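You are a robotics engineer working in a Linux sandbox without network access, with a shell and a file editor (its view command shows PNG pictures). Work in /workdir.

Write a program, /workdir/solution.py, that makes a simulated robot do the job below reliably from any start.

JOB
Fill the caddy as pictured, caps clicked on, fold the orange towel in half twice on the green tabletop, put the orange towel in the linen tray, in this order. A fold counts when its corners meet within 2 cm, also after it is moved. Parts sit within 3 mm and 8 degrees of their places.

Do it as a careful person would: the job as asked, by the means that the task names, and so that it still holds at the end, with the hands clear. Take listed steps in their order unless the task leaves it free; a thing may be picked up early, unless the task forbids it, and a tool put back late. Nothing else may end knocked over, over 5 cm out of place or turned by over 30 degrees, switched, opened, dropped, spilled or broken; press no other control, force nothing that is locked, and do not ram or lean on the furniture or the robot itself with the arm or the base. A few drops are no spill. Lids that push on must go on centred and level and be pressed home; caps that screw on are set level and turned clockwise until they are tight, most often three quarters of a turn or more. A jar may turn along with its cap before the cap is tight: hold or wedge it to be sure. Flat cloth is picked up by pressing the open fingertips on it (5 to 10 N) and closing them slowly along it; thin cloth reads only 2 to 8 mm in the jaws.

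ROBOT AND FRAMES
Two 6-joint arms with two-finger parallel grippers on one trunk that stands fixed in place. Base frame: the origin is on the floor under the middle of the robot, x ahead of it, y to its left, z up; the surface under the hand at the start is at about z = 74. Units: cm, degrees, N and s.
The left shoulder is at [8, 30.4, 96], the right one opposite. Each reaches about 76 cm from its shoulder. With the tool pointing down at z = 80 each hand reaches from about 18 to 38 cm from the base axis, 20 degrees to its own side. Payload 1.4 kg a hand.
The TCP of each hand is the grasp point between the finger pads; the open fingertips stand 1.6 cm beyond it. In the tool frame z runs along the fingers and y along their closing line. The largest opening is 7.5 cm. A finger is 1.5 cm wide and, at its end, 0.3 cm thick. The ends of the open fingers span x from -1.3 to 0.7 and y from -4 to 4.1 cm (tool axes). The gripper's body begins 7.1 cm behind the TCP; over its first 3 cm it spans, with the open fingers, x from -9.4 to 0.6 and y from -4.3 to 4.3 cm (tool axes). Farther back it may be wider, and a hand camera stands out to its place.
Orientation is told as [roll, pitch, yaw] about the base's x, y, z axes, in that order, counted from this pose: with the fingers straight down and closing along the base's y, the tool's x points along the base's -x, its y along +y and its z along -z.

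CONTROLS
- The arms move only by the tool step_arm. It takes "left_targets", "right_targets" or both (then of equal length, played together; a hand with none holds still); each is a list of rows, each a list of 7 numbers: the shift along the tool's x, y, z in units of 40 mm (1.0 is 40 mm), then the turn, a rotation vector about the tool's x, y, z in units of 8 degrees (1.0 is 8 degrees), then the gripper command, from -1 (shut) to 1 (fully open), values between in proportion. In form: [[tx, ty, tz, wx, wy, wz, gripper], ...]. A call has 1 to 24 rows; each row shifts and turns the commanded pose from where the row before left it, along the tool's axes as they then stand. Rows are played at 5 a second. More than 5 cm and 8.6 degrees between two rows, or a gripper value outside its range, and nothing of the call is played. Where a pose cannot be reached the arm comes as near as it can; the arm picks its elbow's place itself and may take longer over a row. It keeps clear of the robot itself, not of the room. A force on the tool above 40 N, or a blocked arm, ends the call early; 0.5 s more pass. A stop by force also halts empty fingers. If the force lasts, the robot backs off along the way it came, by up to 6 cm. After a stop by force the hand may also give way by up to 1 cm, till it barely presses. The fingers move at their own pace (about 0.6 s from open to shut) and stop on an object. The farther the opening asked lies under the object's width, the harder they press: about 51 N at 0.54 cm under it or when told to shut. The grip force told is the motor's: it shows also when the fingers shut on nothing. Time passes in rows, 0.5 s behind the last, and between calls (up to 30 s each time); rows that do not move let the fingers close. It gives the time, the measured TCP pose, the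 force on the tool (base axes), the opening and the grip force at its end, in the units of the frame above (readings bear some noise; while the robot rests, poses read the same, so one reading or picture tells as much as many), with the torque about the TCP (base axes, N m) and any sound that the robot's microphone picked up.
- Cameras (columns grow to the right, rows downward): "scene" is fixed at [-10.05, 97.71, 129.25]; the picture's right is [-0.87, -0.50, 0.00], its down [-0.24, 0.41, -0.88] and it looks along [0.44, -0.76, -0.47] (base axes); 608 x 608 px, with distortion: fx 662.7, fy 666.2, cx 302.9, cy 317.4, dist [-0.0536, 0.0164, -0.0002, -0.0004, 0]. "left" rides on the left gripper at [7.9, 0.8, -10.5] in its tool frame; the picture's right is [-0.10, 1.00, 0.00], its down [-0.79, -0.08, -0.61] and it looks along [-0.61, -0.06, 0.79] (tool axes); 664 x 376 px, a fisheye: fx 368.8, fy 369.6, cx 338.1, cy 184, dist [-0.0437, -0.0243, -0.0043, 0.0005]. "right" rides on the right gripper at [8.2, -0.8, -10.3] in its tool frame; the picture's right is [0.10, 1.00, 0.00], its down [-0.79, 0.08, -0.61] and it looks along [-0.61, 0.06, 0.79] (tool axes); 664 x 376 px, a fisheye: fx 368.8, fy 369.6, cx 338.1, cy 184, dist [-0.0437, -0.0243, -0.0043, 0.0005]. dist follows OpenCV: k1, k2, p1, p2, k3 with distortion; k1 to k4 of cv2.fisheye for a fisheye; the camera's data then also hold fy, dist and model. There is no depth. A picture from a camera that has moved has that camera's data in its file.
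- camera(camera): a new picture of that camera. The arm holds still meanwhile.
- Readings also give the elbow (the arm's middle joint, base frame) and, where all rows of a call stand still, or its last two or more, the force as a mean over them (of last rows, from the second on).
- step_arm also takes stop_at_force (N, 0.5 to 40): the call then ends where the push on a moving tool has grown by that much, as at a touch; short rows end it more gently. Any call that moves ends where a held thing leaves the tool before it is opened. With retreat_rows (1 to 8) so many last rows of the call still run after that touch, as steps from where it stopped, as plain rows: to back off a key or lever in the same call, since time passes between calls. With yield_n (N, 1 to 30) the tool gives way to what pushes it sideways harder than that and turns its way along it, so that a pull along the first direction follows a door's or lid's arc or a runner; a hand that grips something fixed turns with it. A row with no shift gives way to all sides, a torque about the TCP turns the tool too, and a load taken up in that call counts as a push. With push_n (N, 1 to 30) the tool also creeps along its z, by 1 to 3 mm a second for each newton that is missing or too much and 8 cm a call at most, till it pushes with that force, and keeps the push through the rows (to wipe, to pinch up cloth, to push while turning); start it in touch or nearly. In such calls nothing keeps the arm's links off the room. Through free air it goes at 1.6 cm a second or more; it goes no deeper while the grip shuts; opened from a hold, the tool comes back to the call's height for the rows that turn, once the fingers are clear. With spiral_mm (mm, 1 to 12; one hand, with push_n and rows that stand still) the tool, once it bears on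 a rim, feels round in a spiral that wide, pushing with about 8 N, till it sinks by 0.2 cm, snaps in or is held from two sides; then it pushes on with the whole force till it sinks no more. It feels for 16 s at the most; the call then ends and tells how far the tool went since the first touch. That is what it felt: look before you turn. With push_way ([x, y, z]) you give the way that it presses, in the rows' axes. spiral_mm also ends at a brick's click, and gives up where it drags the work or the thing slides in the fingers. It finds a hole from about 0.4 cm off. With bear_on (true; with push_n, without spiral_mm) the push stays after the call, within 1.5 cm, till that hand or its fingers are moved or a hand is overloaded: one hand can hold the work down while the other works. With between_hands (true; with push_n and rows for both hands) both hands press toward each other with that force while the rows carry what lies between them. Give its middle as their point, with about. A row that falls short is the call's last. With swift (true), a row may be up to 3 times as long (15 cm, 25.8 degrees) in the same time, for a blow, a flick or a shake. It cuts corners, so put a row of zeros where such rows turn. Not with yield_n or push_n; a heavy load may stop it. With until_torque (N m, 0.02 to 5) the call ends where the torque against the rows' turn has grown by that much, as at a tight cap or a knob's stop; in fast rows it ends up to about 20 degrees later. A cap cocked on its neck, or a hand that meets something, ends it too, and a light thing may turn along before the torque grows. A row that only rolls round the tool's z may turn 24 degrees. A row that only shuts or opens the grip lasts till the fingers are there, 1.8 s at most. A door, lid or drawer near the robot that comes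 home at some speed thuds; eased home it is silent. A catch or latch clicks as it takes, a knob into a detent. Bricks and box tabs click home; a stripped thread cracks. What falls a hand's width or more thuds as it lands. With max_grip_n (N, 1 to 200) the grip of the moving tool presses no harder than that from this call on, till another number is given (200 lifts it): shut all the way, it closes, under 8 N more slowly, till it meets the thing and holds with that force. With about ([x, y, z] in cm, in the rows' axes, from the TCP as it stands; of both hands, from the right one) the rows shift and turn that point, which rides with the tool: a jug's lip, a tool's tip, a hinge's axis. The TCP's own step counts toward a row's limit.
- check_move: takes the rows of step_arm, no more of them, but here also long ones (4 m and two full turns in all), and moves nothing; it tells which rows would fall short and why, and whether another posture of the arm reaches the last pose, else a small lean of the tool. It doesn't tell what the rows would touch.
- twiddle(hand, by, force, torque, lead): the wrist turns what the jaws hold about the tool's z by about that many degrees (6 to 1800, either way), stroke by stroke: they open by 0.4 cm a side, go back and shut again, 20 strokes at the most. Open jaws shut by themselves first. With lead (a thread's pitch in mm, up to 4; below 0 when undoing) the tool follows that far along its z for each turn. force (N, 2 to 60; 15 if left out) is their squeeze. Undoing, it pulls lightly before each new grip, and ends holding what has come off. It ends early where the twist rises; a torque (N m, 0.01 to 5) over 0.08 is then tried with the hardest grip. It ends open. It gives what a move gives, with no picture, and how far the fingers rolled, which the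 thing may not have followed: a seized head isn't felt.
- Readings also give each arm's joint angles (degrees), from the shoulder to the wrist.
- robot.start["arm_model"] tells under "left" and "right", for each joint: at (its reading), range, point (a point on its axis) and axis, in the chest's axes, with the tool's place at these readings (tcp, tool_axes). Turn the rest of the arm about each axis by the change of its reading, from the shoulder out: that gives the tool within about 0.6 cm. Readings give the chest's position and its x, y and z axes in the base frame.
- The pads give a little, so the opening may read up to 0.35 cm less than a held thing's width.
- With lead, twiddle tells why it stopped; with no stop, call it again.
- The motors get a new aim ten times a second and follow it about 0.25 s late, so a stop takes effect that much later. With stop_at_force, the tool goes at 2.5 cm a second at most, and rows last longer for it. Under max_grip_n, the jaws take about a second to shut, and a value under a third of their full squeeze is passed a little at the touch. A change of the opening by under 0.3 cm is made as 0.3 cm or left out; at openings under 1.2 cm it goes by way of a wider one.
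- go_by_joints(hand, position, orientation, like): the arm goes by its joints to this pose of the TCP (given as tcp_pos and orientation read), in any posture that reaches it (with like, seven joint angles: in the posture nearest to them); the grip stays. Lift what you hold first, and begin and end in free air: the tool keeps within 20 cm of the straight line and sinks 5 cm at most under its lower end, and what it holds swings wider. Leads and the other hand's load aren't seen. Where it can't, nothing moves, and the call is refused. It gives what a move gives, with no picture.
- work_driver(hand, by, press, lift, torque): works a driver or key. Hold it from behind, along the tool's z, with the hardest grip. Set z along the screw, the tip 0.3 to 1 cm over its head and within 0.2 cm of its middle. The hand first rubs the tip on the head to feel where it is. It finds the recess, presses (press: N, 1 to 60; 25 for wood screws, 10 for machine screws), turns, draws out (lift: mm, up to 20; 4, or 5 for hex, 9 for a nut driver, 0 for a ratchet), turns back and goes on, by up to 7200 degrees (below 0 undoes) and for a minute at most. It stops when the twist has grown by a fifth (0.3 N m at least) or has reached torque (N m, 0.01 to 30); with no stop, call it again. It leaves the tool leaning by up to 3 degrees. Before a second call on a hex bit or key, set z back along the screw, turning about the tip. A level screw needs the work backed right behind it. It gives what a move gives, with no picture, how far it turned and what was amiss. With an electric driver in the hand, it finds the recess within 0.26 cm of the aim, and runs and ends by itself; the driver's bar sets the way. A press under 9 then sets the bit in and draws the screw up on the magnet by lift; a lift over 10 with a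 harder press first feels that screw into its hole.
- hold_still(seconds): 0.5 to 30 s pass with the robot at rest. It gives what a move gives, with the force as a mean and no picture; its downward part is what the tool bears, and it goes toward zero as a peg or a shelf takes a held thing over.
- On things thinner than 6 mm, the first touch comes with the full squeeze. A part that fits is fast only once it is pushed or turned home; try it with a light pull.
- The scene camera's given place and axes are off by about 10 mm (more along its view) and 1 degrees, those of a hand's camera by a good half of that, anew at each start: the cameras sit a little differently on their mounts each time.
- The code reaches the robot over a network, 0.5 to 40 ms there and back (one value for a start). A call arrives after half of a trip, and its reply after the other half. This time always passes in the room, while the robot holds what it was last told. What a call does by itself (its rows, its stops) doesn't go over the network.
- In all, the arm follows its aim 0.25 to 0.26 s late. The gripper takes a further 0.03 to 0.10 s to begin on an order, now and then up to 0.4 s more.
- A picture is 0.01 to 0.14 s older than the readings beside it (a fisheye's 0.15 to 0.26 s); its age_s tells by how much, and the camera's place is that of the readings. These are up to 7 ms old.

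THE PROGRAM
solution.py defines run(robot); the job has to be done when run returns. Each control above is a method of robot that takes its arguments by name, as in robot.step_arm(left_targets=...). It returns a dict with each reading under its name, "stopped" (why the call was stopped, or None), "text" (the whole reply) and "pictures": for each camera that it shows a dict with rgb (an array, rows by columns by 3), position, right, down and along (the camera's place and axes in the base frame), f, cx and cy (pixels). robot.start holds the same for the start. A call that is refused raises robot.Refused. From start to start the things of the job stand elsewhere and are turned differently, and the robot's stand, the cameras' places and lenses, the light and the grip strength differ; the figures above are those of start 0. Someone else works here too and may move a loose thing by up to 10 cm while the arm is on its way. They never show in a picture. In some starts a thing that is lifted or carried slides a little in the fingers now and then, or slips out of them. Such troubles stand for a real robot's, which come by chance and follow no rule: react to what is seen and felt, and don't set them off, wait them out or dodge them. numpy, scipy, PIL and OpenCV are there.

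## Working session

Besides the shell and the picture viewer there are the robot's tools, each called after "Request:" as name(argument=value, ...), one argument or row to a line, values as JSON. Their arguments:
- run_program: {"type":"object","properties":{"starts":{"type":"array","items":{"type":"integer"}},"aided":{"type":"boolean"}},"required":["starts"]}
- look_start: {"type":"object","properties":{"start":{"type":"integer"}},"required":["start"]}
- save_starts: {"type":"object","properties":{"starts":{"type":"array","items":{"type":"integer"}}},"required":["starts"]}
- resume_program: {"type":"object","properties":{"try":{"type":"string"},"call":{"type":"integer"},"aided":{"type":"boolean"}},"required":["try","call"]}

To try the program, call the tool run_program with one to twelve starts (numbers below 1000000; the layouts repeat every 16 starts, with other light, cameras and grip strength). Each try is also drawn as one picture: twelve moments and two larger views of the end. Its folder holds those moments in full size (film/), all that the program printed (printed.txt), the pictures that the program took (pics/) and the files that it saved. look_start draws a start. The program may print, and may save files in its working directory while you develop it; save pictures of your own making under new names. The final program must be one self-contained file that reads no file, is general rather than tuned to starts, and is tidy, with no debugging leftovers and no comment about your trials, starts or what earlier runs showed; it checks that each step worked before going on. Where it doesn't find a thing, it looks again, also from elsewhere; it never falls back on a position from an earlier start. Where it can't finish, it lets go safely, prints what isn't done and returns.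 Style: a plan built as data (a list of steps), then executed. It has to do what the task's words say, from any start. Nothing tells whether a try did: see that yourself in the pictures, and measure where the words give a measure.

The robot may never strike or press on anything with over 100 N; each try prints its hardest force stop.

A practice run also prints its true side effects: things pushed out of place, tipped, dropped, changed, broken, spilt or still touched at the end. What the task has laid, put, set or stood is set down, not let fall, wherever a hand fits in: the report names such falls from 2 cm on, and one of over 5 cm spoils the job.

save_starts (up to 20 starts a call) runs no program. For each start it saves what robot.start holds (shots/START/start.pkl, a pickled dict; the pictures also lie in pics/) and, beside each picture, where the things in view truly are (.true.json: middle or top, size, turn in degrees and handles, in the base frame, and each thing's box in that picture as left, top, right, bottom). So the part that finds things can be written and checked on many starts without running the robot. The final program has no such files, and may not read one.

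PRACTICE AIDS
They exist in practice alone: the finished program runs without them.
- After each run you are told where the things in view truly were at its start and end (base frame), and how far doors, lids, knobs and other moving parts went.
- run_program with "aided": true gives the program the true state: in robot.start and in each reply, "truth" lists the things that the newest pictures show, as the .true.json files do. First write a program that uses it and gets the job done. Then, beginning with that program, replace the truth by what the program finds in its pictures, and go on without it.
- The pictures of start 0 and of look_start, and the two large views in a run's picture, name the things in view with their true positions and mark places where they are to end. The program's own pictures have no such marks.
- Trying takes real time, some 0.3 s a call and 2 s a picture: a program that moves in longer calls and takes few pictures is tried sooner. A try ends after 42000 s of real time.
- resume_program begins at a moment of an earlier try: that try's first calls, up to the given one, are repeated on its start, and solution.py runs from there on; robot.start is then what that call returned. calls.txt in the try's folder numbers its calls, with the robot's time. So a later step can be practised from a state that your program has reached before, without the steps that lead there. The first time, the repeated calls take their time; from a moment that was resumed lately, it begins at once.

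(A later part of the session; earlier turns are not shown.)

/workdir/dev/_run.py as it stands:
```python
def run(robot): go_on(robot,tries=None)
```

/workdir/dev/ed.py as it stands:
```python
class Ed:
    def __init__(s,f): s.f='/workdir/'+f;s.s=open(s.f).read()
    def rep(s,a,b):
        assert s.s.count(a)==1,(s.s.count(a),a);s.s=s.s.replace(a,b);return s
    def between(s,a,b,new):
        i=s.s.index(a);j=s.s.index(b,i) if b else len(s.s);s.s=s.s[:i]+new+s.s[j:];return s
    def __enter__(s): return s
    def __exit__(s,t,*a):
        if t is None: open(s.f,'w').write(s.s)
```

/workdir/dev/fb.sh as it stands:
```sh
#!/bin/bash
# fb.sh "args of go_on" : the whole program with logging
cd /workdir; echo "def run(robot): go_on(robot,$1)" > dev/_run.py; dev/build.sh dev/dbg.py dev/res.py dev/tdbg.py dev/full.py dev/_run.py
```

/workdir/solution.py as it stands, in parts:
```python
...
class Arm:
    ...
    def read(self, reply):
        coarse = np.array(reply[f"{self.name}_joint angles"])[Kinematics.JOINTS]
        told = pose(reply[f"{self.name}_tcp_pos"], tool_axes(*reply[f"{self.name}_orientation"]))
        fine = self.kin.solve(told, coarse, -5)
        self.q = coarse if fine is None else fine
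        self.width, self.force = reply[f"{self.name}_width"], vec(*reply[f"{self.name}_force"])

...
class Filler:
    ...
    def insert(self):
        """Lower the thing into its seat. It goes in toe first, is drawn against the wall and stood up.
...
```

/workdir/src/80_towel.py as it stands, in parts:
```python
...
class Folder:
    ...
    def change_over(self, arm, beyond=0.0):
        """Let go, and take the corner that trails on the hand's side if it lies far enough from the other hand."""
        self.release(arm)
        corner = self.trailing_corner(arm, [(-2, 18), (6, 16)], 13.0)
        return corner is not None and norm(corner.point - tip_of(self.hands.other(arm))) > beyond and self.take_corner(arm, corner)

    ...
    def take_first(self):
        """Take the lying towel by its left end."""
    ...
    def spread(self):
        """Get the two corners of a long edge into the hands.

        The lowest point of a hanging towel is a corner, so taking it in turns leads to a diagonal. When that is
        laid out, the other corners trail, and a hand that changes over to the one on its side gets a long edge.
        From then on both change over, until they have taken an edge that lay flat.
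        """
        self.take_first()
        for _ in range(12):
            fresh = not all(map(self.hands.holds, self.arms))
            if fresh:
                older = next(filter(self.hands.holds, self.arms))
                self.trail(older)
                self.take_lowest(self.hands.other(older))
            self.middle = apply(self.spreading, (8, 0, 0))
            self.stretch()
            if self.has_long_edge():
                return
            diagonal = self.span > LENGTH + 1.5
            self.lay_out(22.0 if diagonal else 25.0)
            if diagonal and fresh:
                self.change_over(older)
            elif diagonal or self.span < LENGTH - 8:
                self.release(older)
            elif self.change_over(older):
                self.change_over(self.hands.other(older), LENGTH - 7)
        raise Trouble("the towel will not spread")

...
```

```bash
cd /workdir && head -30 src/10_geometry.py && cat src/75_hands.py src/70_cloth.py src/78_bench.py && cat dev/full.py dev/tdbg.py dev/tc.py
```

```text
import copy
import functools
import itertools
import math
from collections import namedtuple

import cv2
import numpy as np
from scipy import ndimage
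from scipy.optimize import lsq_linear
from scipy.spatial import ConvexHull
from scipy.spatial.distance import cdist
from scipy.spatial.transform import Rotation

TABLE_Z = 74.0
UP = np.array([0.0, 0.0, 1.0])
HANDS = ("left", "right")
TOOL_DOWN = np.diag([-1.0, 1.0, -1.0])


class Trouble(Exception):
    """A step did not work out."""


class Stopped(Trouble):
    """The robot ended a move early."""


class Undone(Trouble):
    """The work that a step builds on has to be done again."""
# ---------------------------------------------------------------- hands on cloth

TIP = vec(-0.12, 0.0, 1.65)
PRESS = 6.0

# A pinch: where the finger on the cloth stands, the way to the other finger, how far off that one starts,
# the hand's yaw and pitch, and the number of layers to take.
Pinch = namedtuple("Pinch", "point out opening yaw pitch layers")


def level(point, z=TABLE_Z):
    return vec(point[0], point[1], z)


def hand_at(tip, yaw, roll=0.0, pitch=0.0):
    """The hand with its fingertips at a point, rolled about a level line along its yaw."""
    R = tool_axes(roll, 0, yaw) @ TOOL_DOWN @ tool_axes(0, pitch, 0)
    return pose(vec(*tip) - R @ TIP, R)


def within_twist(arm, point, yaw):
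    """The nearest yaw that the wrist can turn to at a point."""
    straight = bearing(point - arm.kin.points[0])
    return straight + float(np.clip(wrap(yaw - straight), -110, 110))


def tip_of(arm):
    return apply(arm.pose(), TIP)


def leant_out(arm, T, margin=3.0, hinged=False):
    """A pose leant about the fingertips, away from the shoulder, as far as the arm needs to reach it.

    A hinged hand only rolls, so that cloth still hangs straight from it.
    """
    tip = T @ pose(TIP)
    axis = cross(unit((tip[:3, 3] - arm.kin.points[0]) * (1, 1, 0)), UP)
    if hinged:
        axis = unit(T[:3, 0] * (1, 1, 0) * (T[:3, 0] @ axis))
    for lean in (*range(0, 80, 2), *range(-2, -30, -2)):
        leant = nudged(tip, np.r_[0, 0, 0, math.radians(lean) * axis]) @ pose(-TIP)
        if arm.reaches(leant, margin=margin):
            return leant
    raise Trouble(f"the {arm.name} hand cannot reach {tip[:3, 3].round(1)}")


class Hands:
    """Moves the two hands past each other, and pinches up cloth."""

    def __init__(self, rig, scene):
        self.rig, self.scene = rig, scene

    def other(self, arm):
        return self.rig.left if arm is self.rig.right else self.rig.right

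    def steer(self, goals, step=2.5, hinged=False, **options):
        """Take the fingertips on straight lines through lists of poses."""
        poses = {arm: [arm.pose()] for arm in goals}
        for ends in zip(*goals.values()):
            ends = {arm: leant_out(arm, T, 2.0, hinged) for arm, T in zip(goals, ends)}
            count = max(steps_between(poses[arm][-1], T, step) for arm, T in ends.items())
            for arm, T in ends.items():
                A, B = poses[arm][-1] @ pose(TIP), T @ pose(TIP)
                poses[arm] += [leant_out(arm, blend(A, B, (i + 1) / count) @ pose(-TIP), 0.5, hinged) for i in range(count)]
        paths = {arm: arm.along(poses[arm][1:]) for arm in goals}
        arm = next(iter(goals))
        theirs = paths.get(self.other(arm), itertools.repeat(None))
        gap = min(apart(arm, T, self.other(arm), q) for T, q in zip(poses[arm][1:], theirs))
        if gap < 2:  #D
            note("APART", gap)
        if gap < 0:
            raise Trouble("the hands would meet")
        for arm in goals:
            gaps = [clearance(self.scene, T, arm.opening, (self.scene.tray,)) for T in poses[arm]]
            if min(gaps) < 1:  #D
                note("NEAR", arm.name, min(gaps), poses[arm][np.argmin(gaps)][:3, 3])
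            if min(gaps) < min(gaps[0], 0) - 0.5:
                raise Trouble(f"something is in the {arm.name} hand's way")
        self.rig.play(paths, **options)

    def stand_by(self, arm):
        park(self.rig, arm)

    @staticmethod
    def pinching(pinch, width):
        """The hand in a pinch, at a width of its jaws. It is rolled so that the outer finger is on the table."""
        side = np.sign(heading(pinch.yaw + 90) @ pinch.out)
        slope = 0.44 * pinch.layers / max(width, 4.4)
        middle = pinch.point + (pinch.out * math.sqrt(1 - slope ** 2) + UP * slope) * width / 2
        return hand_at(middle, pinch.yaw, -side * math.degrees(math.asin(slope)), pinch.pitch)

    def plan(self, arm, point, out, opening, yaws=None, pitch=-15, layers=1):
        """The most comfortable pinch that the hand has room for, or None."""
        yaws = sorted((wrap(bearing(out) + turn) for turn in (90, -90)), key=lambda yaw: abs(yaw - facing(arm, point))) if yaws is None else yaws
        for yaw, lean in itertools.product(yaws, (0, -5, -10, 5, -15, 10, -20, 15, -25, 20, -30, 25, 30, 35, 40)):
            pinch = Pinch(level(point), out, opening, yaw, pitch + lean, layers)
            wide, shut = self.pinching(pinch, opening), self.pinching(pinch, 0.0)
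            poses = wide, shut, self.pinching(pinch, 4.4), shifted(wide, 4 * UP)
            if (arm.reaches(*poses) and clearance(self.scene, wide, opening) > 0.7
                    and min(apart(arm, T, self.other(arm)) for T in poses) > 1.0):
                return pinch
        return None

    def hover(self, arm, pinch, height):
        """Come in from the hand's own side, to a height above a pinch."""
        T = shifted(self.pinching(pinch, pinch.opening), height * UP)
        aside = unit((tip_of(arm) - T[:3, 3]) * (1, 1, 0)) * min(5.0, norm((tip_of(arm) - T[:3, 3])[:2]))
        self.steer({arm: [shifted(T, aside + 3 * UP), T]}, 3.0, opening=pinch.opening, rest=2)

    def pinch(self, arm, pinch):
        """Pin the cloth with one finger and sweep its edge up with the other. Returns whether the hand holds it."""
        rig = self.rig
        rig.move(arm, self.pinching(pinch, pinch.opening), 0.7)
        rig.play({arm: [arm.goal] * 2}, push=-PRESS * UP, rest=1, max_grip_n=200)
        for _ in range(4):
            widths = np.linspace(arm.opening, 0, 2 + int(arm.opening / 0.45))[1:]
            try:
                rig.play({arm: arm.along([self.pinching(pinch, width) for width in widths])}, 0.0, -PRESS * UP, rest=2)
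                break
            except Stopped:
                note("STOP", arm.name, arm.force, arm.width, tip_of(arm))
                arm.adrift, arm.opening = False, arm.width
        rig.play({arm: [arm.goal] + arm.line(shifted(self.pinching(pinch, 0.0), 2 * UP), 0.7, arm.goal)}, rest=1)
        note("pinched", arm.name, pinch.point[:2], round(pinch.yaw), pinch.pitch, arm.width)
        return self.holds(arm)

    def let_go(self, pinches):
        """Open as the pinches were shut, so that the inner fingers stay put and the edges fall flat. Then rise."""
        opening = min(pinch.opening for pinch in pinches.values())
        widths = np.linspace(0, opening, 11)[1:]
        self.rig.play({arm: arm.along([leant_out(arm, self.pinching(pinch, width), 0.5) for width in widths])
                       for arm, pinch in pinches.items()}, opening, rest=4)
        self.steer({arm: [shifted(arm.pose(), 3 * UP)] for arm in pinches}, 1.0, rest=2)

    @staticmethod
    def holds(arm):
        return arm.opening < 0.1 and 0.12 < arm.width < 3.5
# ---------------------------------------------------------------- the towel in pictures

CLOTH = 0.5
PACE = 0.15

# A corner of the towel's outline: its point, the ways of its two edges (the cloth lies anticlockwise from
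# the first), its angle, and how far it is from being a sharp meeting of straight edges.
Corner = namedtuple("Corner", "point edges angle flaw")


def inward(corner):
    return unit(corner.edges[0] + corner.edges[1])


def line_through(points):
    """The middle, direction and scatter of points that lie along a line."""
    middle = points.mean(axis=0)
    _, spread, axes = np.linalg.svd(points - middle, full_matrices=False)
    return middle, axes[0] * np.sign(axes[0] @ (points[-1] - points[0])), spread[1] / math.sqrt(len(points))


def meeting(a, along_a, b, along_b):
    return a + along_a * cross(b - a, along_b)[2] / (cross(along_a, along_b)[2] or 1e-9)


class Silhouette:
    """The towel's outline in a picture, laid on the table: evenly spaced points, anticlockwise from above."""

    def __init__(self, view, thick=CLOTH):
        self.view = view
        core = cv2.morphologyEx((view.labels == ORANGE).astype(np.uint8), cv2.MORPH_OPEN, np.ones((5, 5), np.uint8))
        rim = (cv2.dilate(core, np.ones((11, 11), np.uint8)) > 0) & (view.ruddy > 0.27) & (view.labels != UNSEEN)
        self.mask, self.loops = np.zeros(core.shape, np.uint8), []
        for contour in cv2.findContours(rim.astype(np.uint8), cv2.RETR_EXTERNAL, cv2.CHAIN_APPROX_NONE)[0]:
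            if cv2.contourArea(contour) > 250:
                self.trace(contour, thick)

    def trace(self, contour, thick):
        view, pixels = self.view, contour[:, 0].astype(float)
        smooth = ndimage.gaussian_filter1d(pixels, 2.0, axis=0, mode="wrap")
        normals = unit(np.roll(smooth, -1, axis=0) - np.roll(smooth, 1, axis=0))[:, ::-1] * (-1, 1)
        pixels = ndimage.gaussian_filter1d(pixels, 0.8, axis=0, mode="wrap") + 0.3 * normals
        foot = view.on_level(pixels, TABLE_Z)
        if np.median(foot[:, 0]) > 85 or np.median(np.abs(foot[:, 1])) > 75:
            return
        cv2.fillPoly(self.mask, [contour], 1)
        beyond = np.array([view.labels_at(pixels + reach * normals) for reach in (3, 6, 9)])
        free = (beyond != UNSEEN).all(axis=0) & view.showing(1 << TABLE | 1 << DARK, beyond).any(axis=0)
        ground = view.on_level(smooth, TABLE_Z)
        out = cross(np.roll(ground, -1, axis=0) - np.roll(ground, 1, axis=0), UP[None])
        turned_away = np.einsum("ij,ij->i", out, foot - view.eye) > 0
        points = view.on_level(pixels, TABLE_Z + thick * ndimage.uniform_filter1d(turned_away * 1.0, 3, mode="wrap"))
        points[:, 2] = TABLE_Z
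        run = np.r_[0, np.cumsum(np.minimum(np.linalg.norm(np.diff(points, axis=0), axis=1), 3.0))]
        even = np.arange(0, run[-1], PACE)
        self.loops.append((np.column_stack([np.interp(even, run, axis) for axis in points.T]), np.interp(even, run, free) > 0.99))

    def border(self):
        """The points at which the towel meets the bare table."""
        return np.vstack([np.zeros((0, 3))] + [points[free] for points, free in self.loops])

    def covers(self, points):
        """For points on the table: 1 where the towel shows, 0 where something else does, nan where nothing does."""
        pixels = self.view.project(points)
        shown = self.view.sample(self.mask, pixels.reshape(1, -1, 2)).reshape(pixels.shape[:-1])
        return np.where(self.view.labels_at(pixels) == UNSEEN, np.nan, shown)

    def corners(self, reach=3.0):
        """Where two straight edges meet at about a right angle, the plainest first."""
        found, far = [], round(reach / PACE)
        for points, free in self.loops:
            if len(points) < 4 * far:
                continue
            ahead, behind = (unit(np.roll(points, -k, axis=0) - points) for k in (far // 2, -far // 2))
            bend = np.degrees(np.arctan2(cross(ahead, behind)[:, 2], np.einsum("ij,ij->i", ahead, behind))) % 360
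            for i in np.flatnonzero((bend == ndimage.minimum_filter1d(bend, far, mode="wrap")) & (bend < 135)):
                sides = [np.arange(i + 3 * way, i + far * way, way) % len(points) for way in (1, -1)]
                sides = [side[:np.argmin(np.r_[free[side], False])] for side in sides]
                if min(map(len, sides)) > 0.45 * far and free[i]:
                    (a, first, rough_a), (b, second, rough_b) = (line_through(points[side]) for side in sides)
                    point, angle = meeting(a, first, b, second), (bearing(second) - bearing(first)) % 360
                    blunt = np.linalg.norm(points[np.arange(i - 4, i + 5) % len(points)] - point, axis=1).min()
                    flaw = blunt + 4 * (rough_a + rough_b) + abs(angle - 90) / 60
                    found.append(Corner(point, np.array([first, second]), angle, flaw))
        return sorted(found, key=lambda corner: corner.flaw)


class Footprint:
    """The part of the table that the towel covers, as far as several pictures agree on it."""

    GRID = lattice((10, 85), (-70, 35), (TABLE_Z + 0.3,) * 2, 0.5).reshape(211, 151, 3)

    def __init__(self, silhouettes):
        votes = np.array([silhouette.covers(self.GRID) for silhouette in silhouettes])
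        parts, count = ndimage.label(ndimage.binary_opening((votes == 1).any(axis=0) & ~(votes == 0).any(axis=0)))
        self.mask = parts == 1 + np.argmax(np.bincount(parts.ravel(), minlength=2)[1:])
        self.points = self.GRID[self.mask] * (1, 1, 0) + TABLE_Z * UP
        self.area = 0.25 * len(self.points)
        if self.area < 60:
            raise Trouble("the towel does not show")
        self.middle = self.points.mean(axis=0)

    def ends(self):
        """The two points that lie farthest apart."""
        hull = self.points[ConvexHull(self.points[:, :2]).vertices]
        return hull[list(np.unravel_index(cdist(hull, hull).argmax(), (len(hull),) * 2))]

    def rectangle(self):
        """The smallest rectangle around it: its middle, the way and the lengths of its sides, and how well it is filled."""
        corners = np.pad(cv2.boxPoints(cv2.minAreaRect(self.points[:, :2].astype(np.float32))), ((0, 0), (0, 1))).astype(float)
        long, short = sorted((corners[1] - corners[0], corners[2] - corners[1]), key=norm, reverse=True)
        size = norm(long) + 0.3, norm(short) + 0.3
        return level(corners.mean(axis=0)), unit(long), size, self.area / (size[0] * size[1])

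    def ends_towards(self, way):
        """Points of the outline, a few centimetres apart, from the one that lies farthest some way."""
        rim, ends = self.GRID[self.mask & ~ndimage.binary_erosion(self.mask)], []
        for point in rim[np.argsort(-rim @ way)]:
            if (point - self.middle) @ way > 0 and all(norm(point - end) > 2.5 for end in ends):
                ends.append(level(point))
        return ends

    def outward(self, point):
        """The way out of the towel at a point of its outline."""
        return unit(level(point) - self.points[np.linalg.norm(self.points - level(point), axis=1) < 7].mean(axis=0))
# ---------------------------------------------------------------- room for the towel

# A patch: the corners of what the cloth covers, and the places that the left hand and the right hand come to.
Patch = namedtuple("Patch", "corners left right")
SPREADING = Patch([(-5, 25), (-5, -25), (17, -22), (19, 22)], [(-11, 24), (15, 22)], [(-11, -24), (15, -22)])
FOLDING = Patch([(0, 25), (0, -25), (17, -25), (17, 25)], [(-3, 23), (17, 23)], [(-3, -23), (17, -23), (9, 18)])


def covered(patch):
    """Points all over a patch."""
    a, b, c, d = np.pad(patch.corners, ((0, 0), (0, 1)))
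    return np.linspace(np.linspace(a, b, 17), np.linspace(d, c, 17), 7).reshape(-1, 3)


def find_bench(rig, room, patch):
    """The place on the table at which a patch has most room, within easy reach of the hands."""
    places, found = lattice((20, 58), (-32, 16), (TABLE_Z, TABLE_Z), 1.0)[:, None], []
    for yaw in range(-30, 41, 5):
        R = turn_z(yaw)
        gaps = room(places + covered(patch) @ R.T)
        cost = np.exp(-gaps / 2).max(axis=1) + np.exp(-gaps / 2).mean(axis=1) + abs(yaw) / 150
        for arm, stances in zip(rig.arms, (patch.left, patch.right)):
            points = places + np.pad(stances, ((0, 0), (0, 1))) @ R.T
            x, y, _ = np.moveaxis(points - arm.kin.points[0], -1, 0)
            out, twist = np.hypot(x, y), arm.side * (np.degrees(np.arctan2(y, x)) - yaw)
            cost += (np.maximum(out - 44, 0) ** 2 / 400 + np.maximum(19 - out, 0) ** 2 / 30
                     + np.maximum(23 - points[..., 0], 0) ** 2 / 20 + np.maximum(twist - 18, 0) ** 2 / 500).sum(axis=1)
        found.append((cost.min(), on_table(*places[cost.argmin(), 0, :2], yaw)))
    return min(found, key=lambda entry: entry[0])[1]


def find_lane(arm, room):
    """The two ends of the longest clear way along which a hand can draw the towel over the table towards its own side."""
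    found, steps = [], np.arange(0, 55, 2.0)
    for ahead, way in itertools.product(range(22, 37, 2), range(30, 101, 4)):
        points = vec(ahead, arm.side * (ahead - 44) / 2, TABLE_Z) + np.outer(steps, heading(arm.side * way))
        out = np.linalg.norm((points - arm.kin.points[0])[:, :2], axis=1)
        for count in range(18, len(steps)):
            lack = np.interp(steps[:count + 1] / steps[count], (0, 0.25, 0.55, 1), (4, 9, 9, 4)) - room(points[:count + 1])
            awkward = max(0, out[count] - 52, 22 - out[:count + 1].min())
            found.append((steps[count] - 4 * max(0, lack.max()) - 0.1 * lack.max() - 3 * awkward, points[[0, count]]))
    return max(found, key=lambda entry: entry[0])[1]


def out_of_the_way(scene, thing, needed):
    """Places for a small thing that keep clear of some points, the nearest first."""
    spots = lattice((29, 50), (14, 62), (TABLE_Z, TABLE_Z), 3.0)
    spots = spots[(cdist(spots, needed).min(axis=1) > 10) & (scene.room(thing)(spots) > 6)]
    spots = spots[np.argsort(np.linalg.norm(spots - thing.pose()[:3, 3], axis=1))]
    return [on_table(*spot[:2], thing.spot[2]) for spot in spots[:8]]
def gap():
    C=truec()[:,:2];return round(float(cdist(C,C).max()),1)
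_tell=tell
def tell(label=''): _tell(label+(' MAX %s'%gap() if 'orange towel' in TRUTH and gap()<12 else ''))
_finit=Folder.__init__
def _finit2(self,*a): _finit(self,*a);adopt(self,TDBG.get('snap'))
Folder.__init__=_finit2
def go_on(robot,runs=(),first=None,last=None,tries=None):
    global Scene
    rig,sc,snap=begin(robot,runs);TDBG['snap']=snap;S=Scene;Scene=lambda r:sc;steps=plan(rig);Scene=S;n=[s.name for s in steps]
    steps=steps[n.index(first) if first else 0:n.index(last)+1 if last else None];n=[s.name for s in steps]
    steps=[s._replace(needs=s.needs if s.needs in n else None,tries=tries or s.tries) for s in steps]
    try: print('left:',execute(steps))
    finally: dump()
TDBG={'n':0,'k':0,'obj':None}
class Counted:
    def __init__(s,robot): s.r=robot
    def __getattr__(s,name):
        f=getattr(s.r,name)
        if name in('start','Refused'): return f
        def g(**k):
            TDBG['n']+=1;r=f(**k)
            for t in r.get('truth') or []: TRUTH[t['name']]=t
            return r
        return g
_snapshot=snapshot
def snapshot(sc):
    d=_snapshot(sc);d['call']=TDBG['n']+1;o=TDBG['obj']
    if o is not None:
        d['state']={k:copy.deepcopy({a.name:x and tuple(x) for a,x in v.items()} if k=='taken' else v) for k,v in vars(o).items() if k not in('rig','scene','hands','left','right','arms')}
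    return d
def note(*a): _print('  [%d c%d]'%(len(SNAPS)-1,SNAPS[-1]['call'] if SNAPS else 0),*a,file=LOG,flush=True)
def truec(): return np.array(TRUTH['orange towel']['own_corners'])
def tell(label=''):
    t=TRUTH.get('orange towel');rig=TDBG['rig'];f=lambda v:' '.join('%.1f'%x for x in v)
    hands=['L',f(tip_of(rig.left)),rig.left.width,'R',f(tip_of(rig.right)),rig.right.width]
    if t is None: return note(label,*hands)
    C=truec();note(label,' | '.join(map(f,C)),'sides',f(np.linalg.norm(C-np.roll(C,-1,0),axis=1)),'open',t['lies_open'],*hands)
def shot(label=''):
    r=TDBG['rig'].robot.camera(camera='scene');cv2.imwrite('s%03d.png'%TDBG['k'],np.asarray(r['pictures']['scene']['rgb'])[...,::-1]);tell('s%d %s'%(TDBG['k'],label));TDBG['k']+=1
def begin(robot,runs=()):
    """a fresh rig, or the state of the snapshot that the try is resumed from"""
    if len(robot.start.get('pictures') or ())>1:
        rig=Rig(Counted(robot));TDBG['rig']=rig;return rig,Scene(rig),None
    if not robot.start.get('pictures'):
        rig,sc,snap=resumed(robot,[RESUME[:2]]);rig.robot=Counted(robot);TDBG['rig']=rig;TDBG['n']=RESUME[2]
        for a in rig.arms: a.read(robot.start);a.restart(a.q);a.adrift=True;a.opening=a.width
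        for a in rig.arms: rig.rise(a,a.pose()[2,3]+3)
        for t in snap['truth']: TRUTH[t['name']]=t
        return rig,sc,snap
    name,pic=next(iter(robot.start['pictures'].items()))
    def unlike(run,i): return np.abs(cv2.imread('/workdir/runs/%s/r%03d.png'%(run,i))[...,::-1].astype(float)-pic['rgb']).mean()
    close=[(run,i) for run in runs for i,s in enumerate(pickle.load(open('/workdir/runs/%s/snaps.pkl'%run,'rb'))) if norm(vec(*s['pic']['position'])-pic['position'])<0.3]
    rig,sc,snap=resumed(robot,[min(close,key=lambda e:unlike(*e))]);rig.robot=Counted(robot);TDBG['rig']=rig;TDBG['n']=snap.get('call',0)
    for t in snap['truth']: TRUTH[t['name']]=t
    return rig,sc,snap
def adopt(obj,snap):
    TDBG['obj']=obj
    for k,v in (snap or {}).get('state',{}).items(): setattr(obj,k,{getattr(obj.rig,a):x and Corner(*x) for a,x in v.items()} if k=='taken' else v)
    return obj
import sys,glob,pickle
R=glob.glob('/workdir/runs/%s*/'%sys.argv[1])[0];S=pickle.load(open(R+'snaps.pkl','rb'))
for i in range(int(sys.argv[2]),int(sys.argv[3])+1):
    for t in S[i]['truth']:
        if t['name']=='orange towel': print(i,S[i]['call'],' | '.join('%.1f %.1f %.1f'%tuple(c) for c in t['own_corners']),t['centre'],t['top_z'])
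```

```bash
cd /workdir && python3 - <<'P'
import sys; sys.path.insert(0,'dev')
from ed import Ed
with Ed('src/80_towel.py') as e:
    e.rep("""        self.take_first()
        for _ in range(12):""","""        self.take_first()
        turns = itertools.cycle((self.right, self.right, self.left))
        for _ in range(12):""")
    e.rep("""            if diagonal and fresh:
                self.change_over(older)""","""            if diagonal and fresh:
                older = next(turns)
                self.change_over(older)""")
P
dev/fb.sh "tries=None"; python3 -c "import ast;ast.parse(open('/workdir/solution.py').read())"; ls runs/081_start70; cat runs/081_start70/*.txt | head -0; ls runs/081_start70/*.json 2>/dev/null | head
```

```text
calls.txt
film
film.png
log.txt
o000.jpg
o001.jpg
o002.jpg
o003.jpg
o004.jpg
o005.jpg
o006.jpg
o007.jpg
o008.jpg
o009.jpg
o010.jpg
o011.jpg
o012.jpg
o013.jpg
o014.jpg
o015.jpg
o016.jpg
o017.jpg
o018.jpg
o019.jpg
o020.jpg
o021.jpg
o022.jpg
o023.jpg
o024.jpg
o025.jpg
o026.jpg
o027.jpg
o028.jpg
o029.jpg
o030.jpg
o031.jpg
o032.jpg
o033.jpg
o034.jpg
o035.jpg
o036.jpg
o037.jpg
o038.jpg
o039.jpg
o040.jpg
o041.jpg
o042.jpg
o043.jpg
o044.jpg
o045.jpg
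o046.jpg
o047.jpg
o048.jpg
o049.jpg
o050.jpg
o051.jpg
o052.jpg
o053.jpg
o054.jpg
o055.jpg
o056.jpg
o057.jpg
o058.jpg
o059.jpg
o060.jpg
o061.jpg
o062.jpg
o063.jpg
o064.jpg
o065.jpg
o066.jpg
o067.jpg
o068.jpg
o069.jpg
o070.jpg
o071.jpg
o073.jpg
o074.jpg
o075.jpg
o076.jpg
o077.jpg
o078.jpg
o079.jpg
o080.jpg
o081.jpg
o082.jpg
o083.jpg
o084.jpg
o085.jpg
o086.jpg
o087.jpg
o088.jpg
o089.jpg
o090.jpg
o091.jpg
o092.jpg
o093.jpg
o094.jpg
o095.jpg
o096.jpg
o097.jpg
o098.jpg
o099.jpg
o100.jpg
o101.jpg
o102.jpg
o103.jpg
o104.jpg
o105.jpg
o106.jpg
o107.jpg
o108.jpg
o109.jpg
o110.jpg
o111.jpg
o112.jpg
o113.jpg
o114.jpg
o119.jpg
o120.jpg
o121.jpg
o122.jpg
o124.jpg
o162.jpg
o163.jpg
o164.jpg
o165.jpg
o167.jpg
pics
printed.txt
r000.png
r001.png
r002.png
r003.png
r004.png
r005.png
r006.png
r007.png
r008.png
r009.png
r010.png
r011.png
r012.png
r013.png
r014.png
r015.png
r016.png
r017.png
r018.png
r019.png
r020.png
r021.png
r022.png
r023.png
r024.png
r025.png
r026.png
r027.png
r028.png
r029.png
r030.png
r031.png
r032.png
r033.png
r034.png
r035.png
r036.png
r037.png
r038.png
r039.png
r040.png
r041.png
r042.png
r043.png
r044.png
r045.png
r046.png
r047.png
r048.png
r049.png
r050.png
r051.png
r052.png
r053.png
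r054.png
r055.png
r056.png
r057.png
r058.png
r059.png
r060.png
r061.png
r062.png
r063.png
r064.png
r065.png
r066.png
r067.png
r068.png
r069.png
r070.png
r071.png
r072.png
r073.png
r074.png
r075.png
r076.png
r077.png
r078.png
r079.png
r080.png
r081.png
r082.png
r083.png
r084.png
r085.png
r086.png
r087.png
r088.png
r089.png
r090.png
r091.png
r092.png
r093.png
r094.png
r095.png
r096.png
r097.png
r098.png
r099.png
r100.png
r101.png
r102.png
r103.png
r104.png
r105.png
r106.png
r107.png
r108.png
r109.png
r110.png
r111.png
r112.png
r113.png
r114.png
r115.png
r116.png
r117.png
r118.png
r119.png
r120.png
r121.png
r122.png
r123.png
r124.png
r125.png
r126.png
r127.png
r128.png
r129.png
r130.png
r131.png
r132.png
r133.png
r134.png
r135.png
r136.png
r137.png
r138.png
r139.png
r140.png
r141.png
r142.png
r143.png
r144.png
r145.png
r146.png
r147.png
r148.png
r149.png
r150.png
r151.png
r152.png
r153.png
r154.png
r155.png
r156.png
r157.png
r158.png
r159.png
r160.png
r161.png
r162.png
r163.png
r164.png
r165.png
r166.png
r167.png
s000.png
s001.png
s002.png
s003.png
s004.png
s005.png
s006.png
s007.png
s008.png
s009.png
s010.png
s011.png
s012.png
s013.png
s014.png
snaps.pkl
solution.py
```

Request:
run_program(
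  starts=[65,67],
  aided=true,
)

```text
start 65: the program ran to its end; ended at 1340 s after 731 calls; force stops 0; side effects: none; picture: runs/086_start65/film.png
truly, at the start (base frame, cm): shampoo bottle middle [27.8, 36.4, 79.1], turned -49.0 degrees; shower gel bottle middle [40.7, 53.6, 79.1], turned 42.0 degrees; conditioner bottle middle [29.3, 44.8, 79.1], turned -96.0 degrees; tooth mug middle [33.3, 10.8, 77.5], turned 109.0 degrees; guest soap middle [22.1, 43.4, 75.1], turned -174.0 degrees; small nail brush middle [29.1, 56.2, 75.2], turned 31.0 degrees; shower coin middle [32.6, 27.5, 75.8], turned -115.0 degrees; blue bottle cap middle [22.4, 11.2, 75.0], turned 5.0 degrees; green bottle cap middle [38.9, 43.5, 75.0], turned 108.0 degrees; pink bottle cap middle [54.0, 18.7, 75.0], turned -25.0 degrees; orange towel middle [41.3, -12.2, 76.1], its own corners [[37.8, -7.5, 74.2], [52.2, -15.1, 74.3], [48.3, -23.4, 74.8], [29.3, -4.9, 74.3]], 26% lying open; green tabletop top [52.0, -1.0, 74.0], turned 90.0 degrees; kit basket top [41.0, -38.6, 74.4], turned -108.0 degrees; token holder middle [32.8, 27.4, 74.7], turned -115.0 degrees; shower caddy middle [50.0, 36.5, 75.7], turned -90.0 degrees; leaflet middle [73.2, 32.4, 87.3], turned -86.0 degrees
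truly, at the end (base frame, cm): shampoo bottle middle [53.3, 43.7, 79.9], turned -49.0 degrees; shower gel bottle middle [53.3, 37.5, 79.9], turned 30.0 degrees; conditioner bottle middle [53.3, 31.3, 79.9], turned -105.0 degrees; tooth mug middle [47.0, 44.3, 78.3], turned 139.0 degrees; guest soap middle [46.8, 38.3, 75.9], turned -90.0 degrees; small nail brush middle [46.9, 31.5, 76.1], turned 90.0 degrees; shower coin middle [53.2, 26.8, 76.1], turned -90.0 degrees; blue bottle cap middle [53.3, 43.7, 84.9], turned 102.0 degrees; green bottle cap middle [53.3, 37.5, 84.9], turned 108.0 degrees; pink bottle cap middle [53.3, 31.3, 84.9], turned -25.0 degrees; orange towel middle [48.1, -24.9, 75.6], its own corners [[50.3, -10.7, 74.8], [49.7, -12.8, 77.0], [49.0, -11.3, 76.0], [50.0, -11.2, 75.6]], 26% lying open; green tabletop top [52.0, -1.0, 74.0], turned 90.0 degrees; kit basket top [48.7, -25.6, 74.4], turned -163.0 degrees; token holder middle [32.4, 27.9, 74.7], turned -115.0 degrees; shower caddy middle [50.0, 36.5, 75.7], turned -90.0 degrees; linen tray middle [48.7, -25.6, 76.2], turned -163.0 degrees
put the tray back: the tray does not move
put the tray back: the tray does not move
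left: ['put the tray back']

start 67: the program ran to its end; ended at 1049 s after 590 calls; force stops 0; side effects: none; picture: runs/086_start67/film.png
truly, at the start (base frame, cm): shampoo bottle middle [37.7, 28.3, 79.1], turned 106.0 degrees; shower gel bottle middle [30.6, 25.3, 79.1], turned -142.0 degrees; conditioner bottle middle [23.1, 5.9, 79.1], turned -79.0 degrees; tooth mug middle [50.5, 47.9, 77.5], turned 121.0 degrees; guest soap middle [30.7, 37.0, 75.1], turned -88.0 degrees; small nail brush middle [21.4, 41.3, 75.2], turned -54.0 degrees; shower coin middle [31.2, 18.2, 75.8], turned -92.0 degrees; blue bottle cap middle [21.6, 31.5, 75.0], turned -120.0 degrees; green bottle cap middle [22.4, 26.7, 75.0], turned 0.0 degrees; pink bottle cap middle [32.9, 11.2, 75.0], turned -81.0 degrees; orange towel middle [49.4, -18.9, 76.1], its own corners [[45.7, -14.4, 74.2], [60.3, -21.5, 74.3], [56.8, -29.7, 74.9], [37.4, -12.3, 74.3]], 25% lying open; green tabletop top [52.0, -11.0, 74.0], turned 90.0 degrees; kit basket top [37.2, -47.9, 74.4], turned -92.0 degrees; token holder middle [31.4, 18.2, 74.7], turned -92.0 degrees; shower caddy middle [50.0, 26.5, 75.7], turned -90.0 degrees; leaflet middle [69.6, 19.9, 87.3], turned -85.0 degrees
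truly, at the end (base frame, cm): shampoo bottle middle [53.3, 33.8, 79.9], turned 106.0 degrees; shower gel bottle middle [53.3, 27.6, 79.9], turned -168.0 degrees; conditioner bottle middle [53.3, 21.3, 79.9], turned -47.0 degrees; tooth mug middle [47.0, 34.3, 78.3], turned 110.0 degrees; guest soap middle [46.9, 28.3, 75.9], turned -90.0 degrees; small nail brush middle [46.8, 21.6, 76.1], turned -90.0 degrees; shower coin middle [53.4, 16.8, 76.1], turned -90.0 degrees; blue bottle cap middle [53.3, 33.8, 84.9], turned -64.0 degrees; green bottle cap middle [53.3, 27.6, 84.9], turned 90.0 degrees; pink bottle cap middle [53.3, 21.3, 84.9], turned -30.0 degrees; orange towel middle [37.3, -46.7, 75.7], its own corners [[26.4, -38.5, 75.3], [26.1, -38.5, 76.1], [27.9, -37.4, 76.3], [26.6, -37.6, 74.7]], 27% lying open; green tabletop top [52.0, -11.0, 74.0], turned 90.0 degrees; kit basket top [36.9, -47.7, 74.4], turned -92.0 degrees; linen tray middle [36.9, -47.7, 76.2], turned -92.0 degrees; token holder middle [31.1, 18.4, 74.7], turned -92.0 degrees; shower caddy middle [50.0, 26.6, 75.7], turned -90.0 degrees
green bottle: stopped in row 5 (left hand): the held thing left the tool; the commanded pose is now the measured one
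pink cap: it does not show where it was
soap: it does not go in
brush: the arm did not follow
left: []
```

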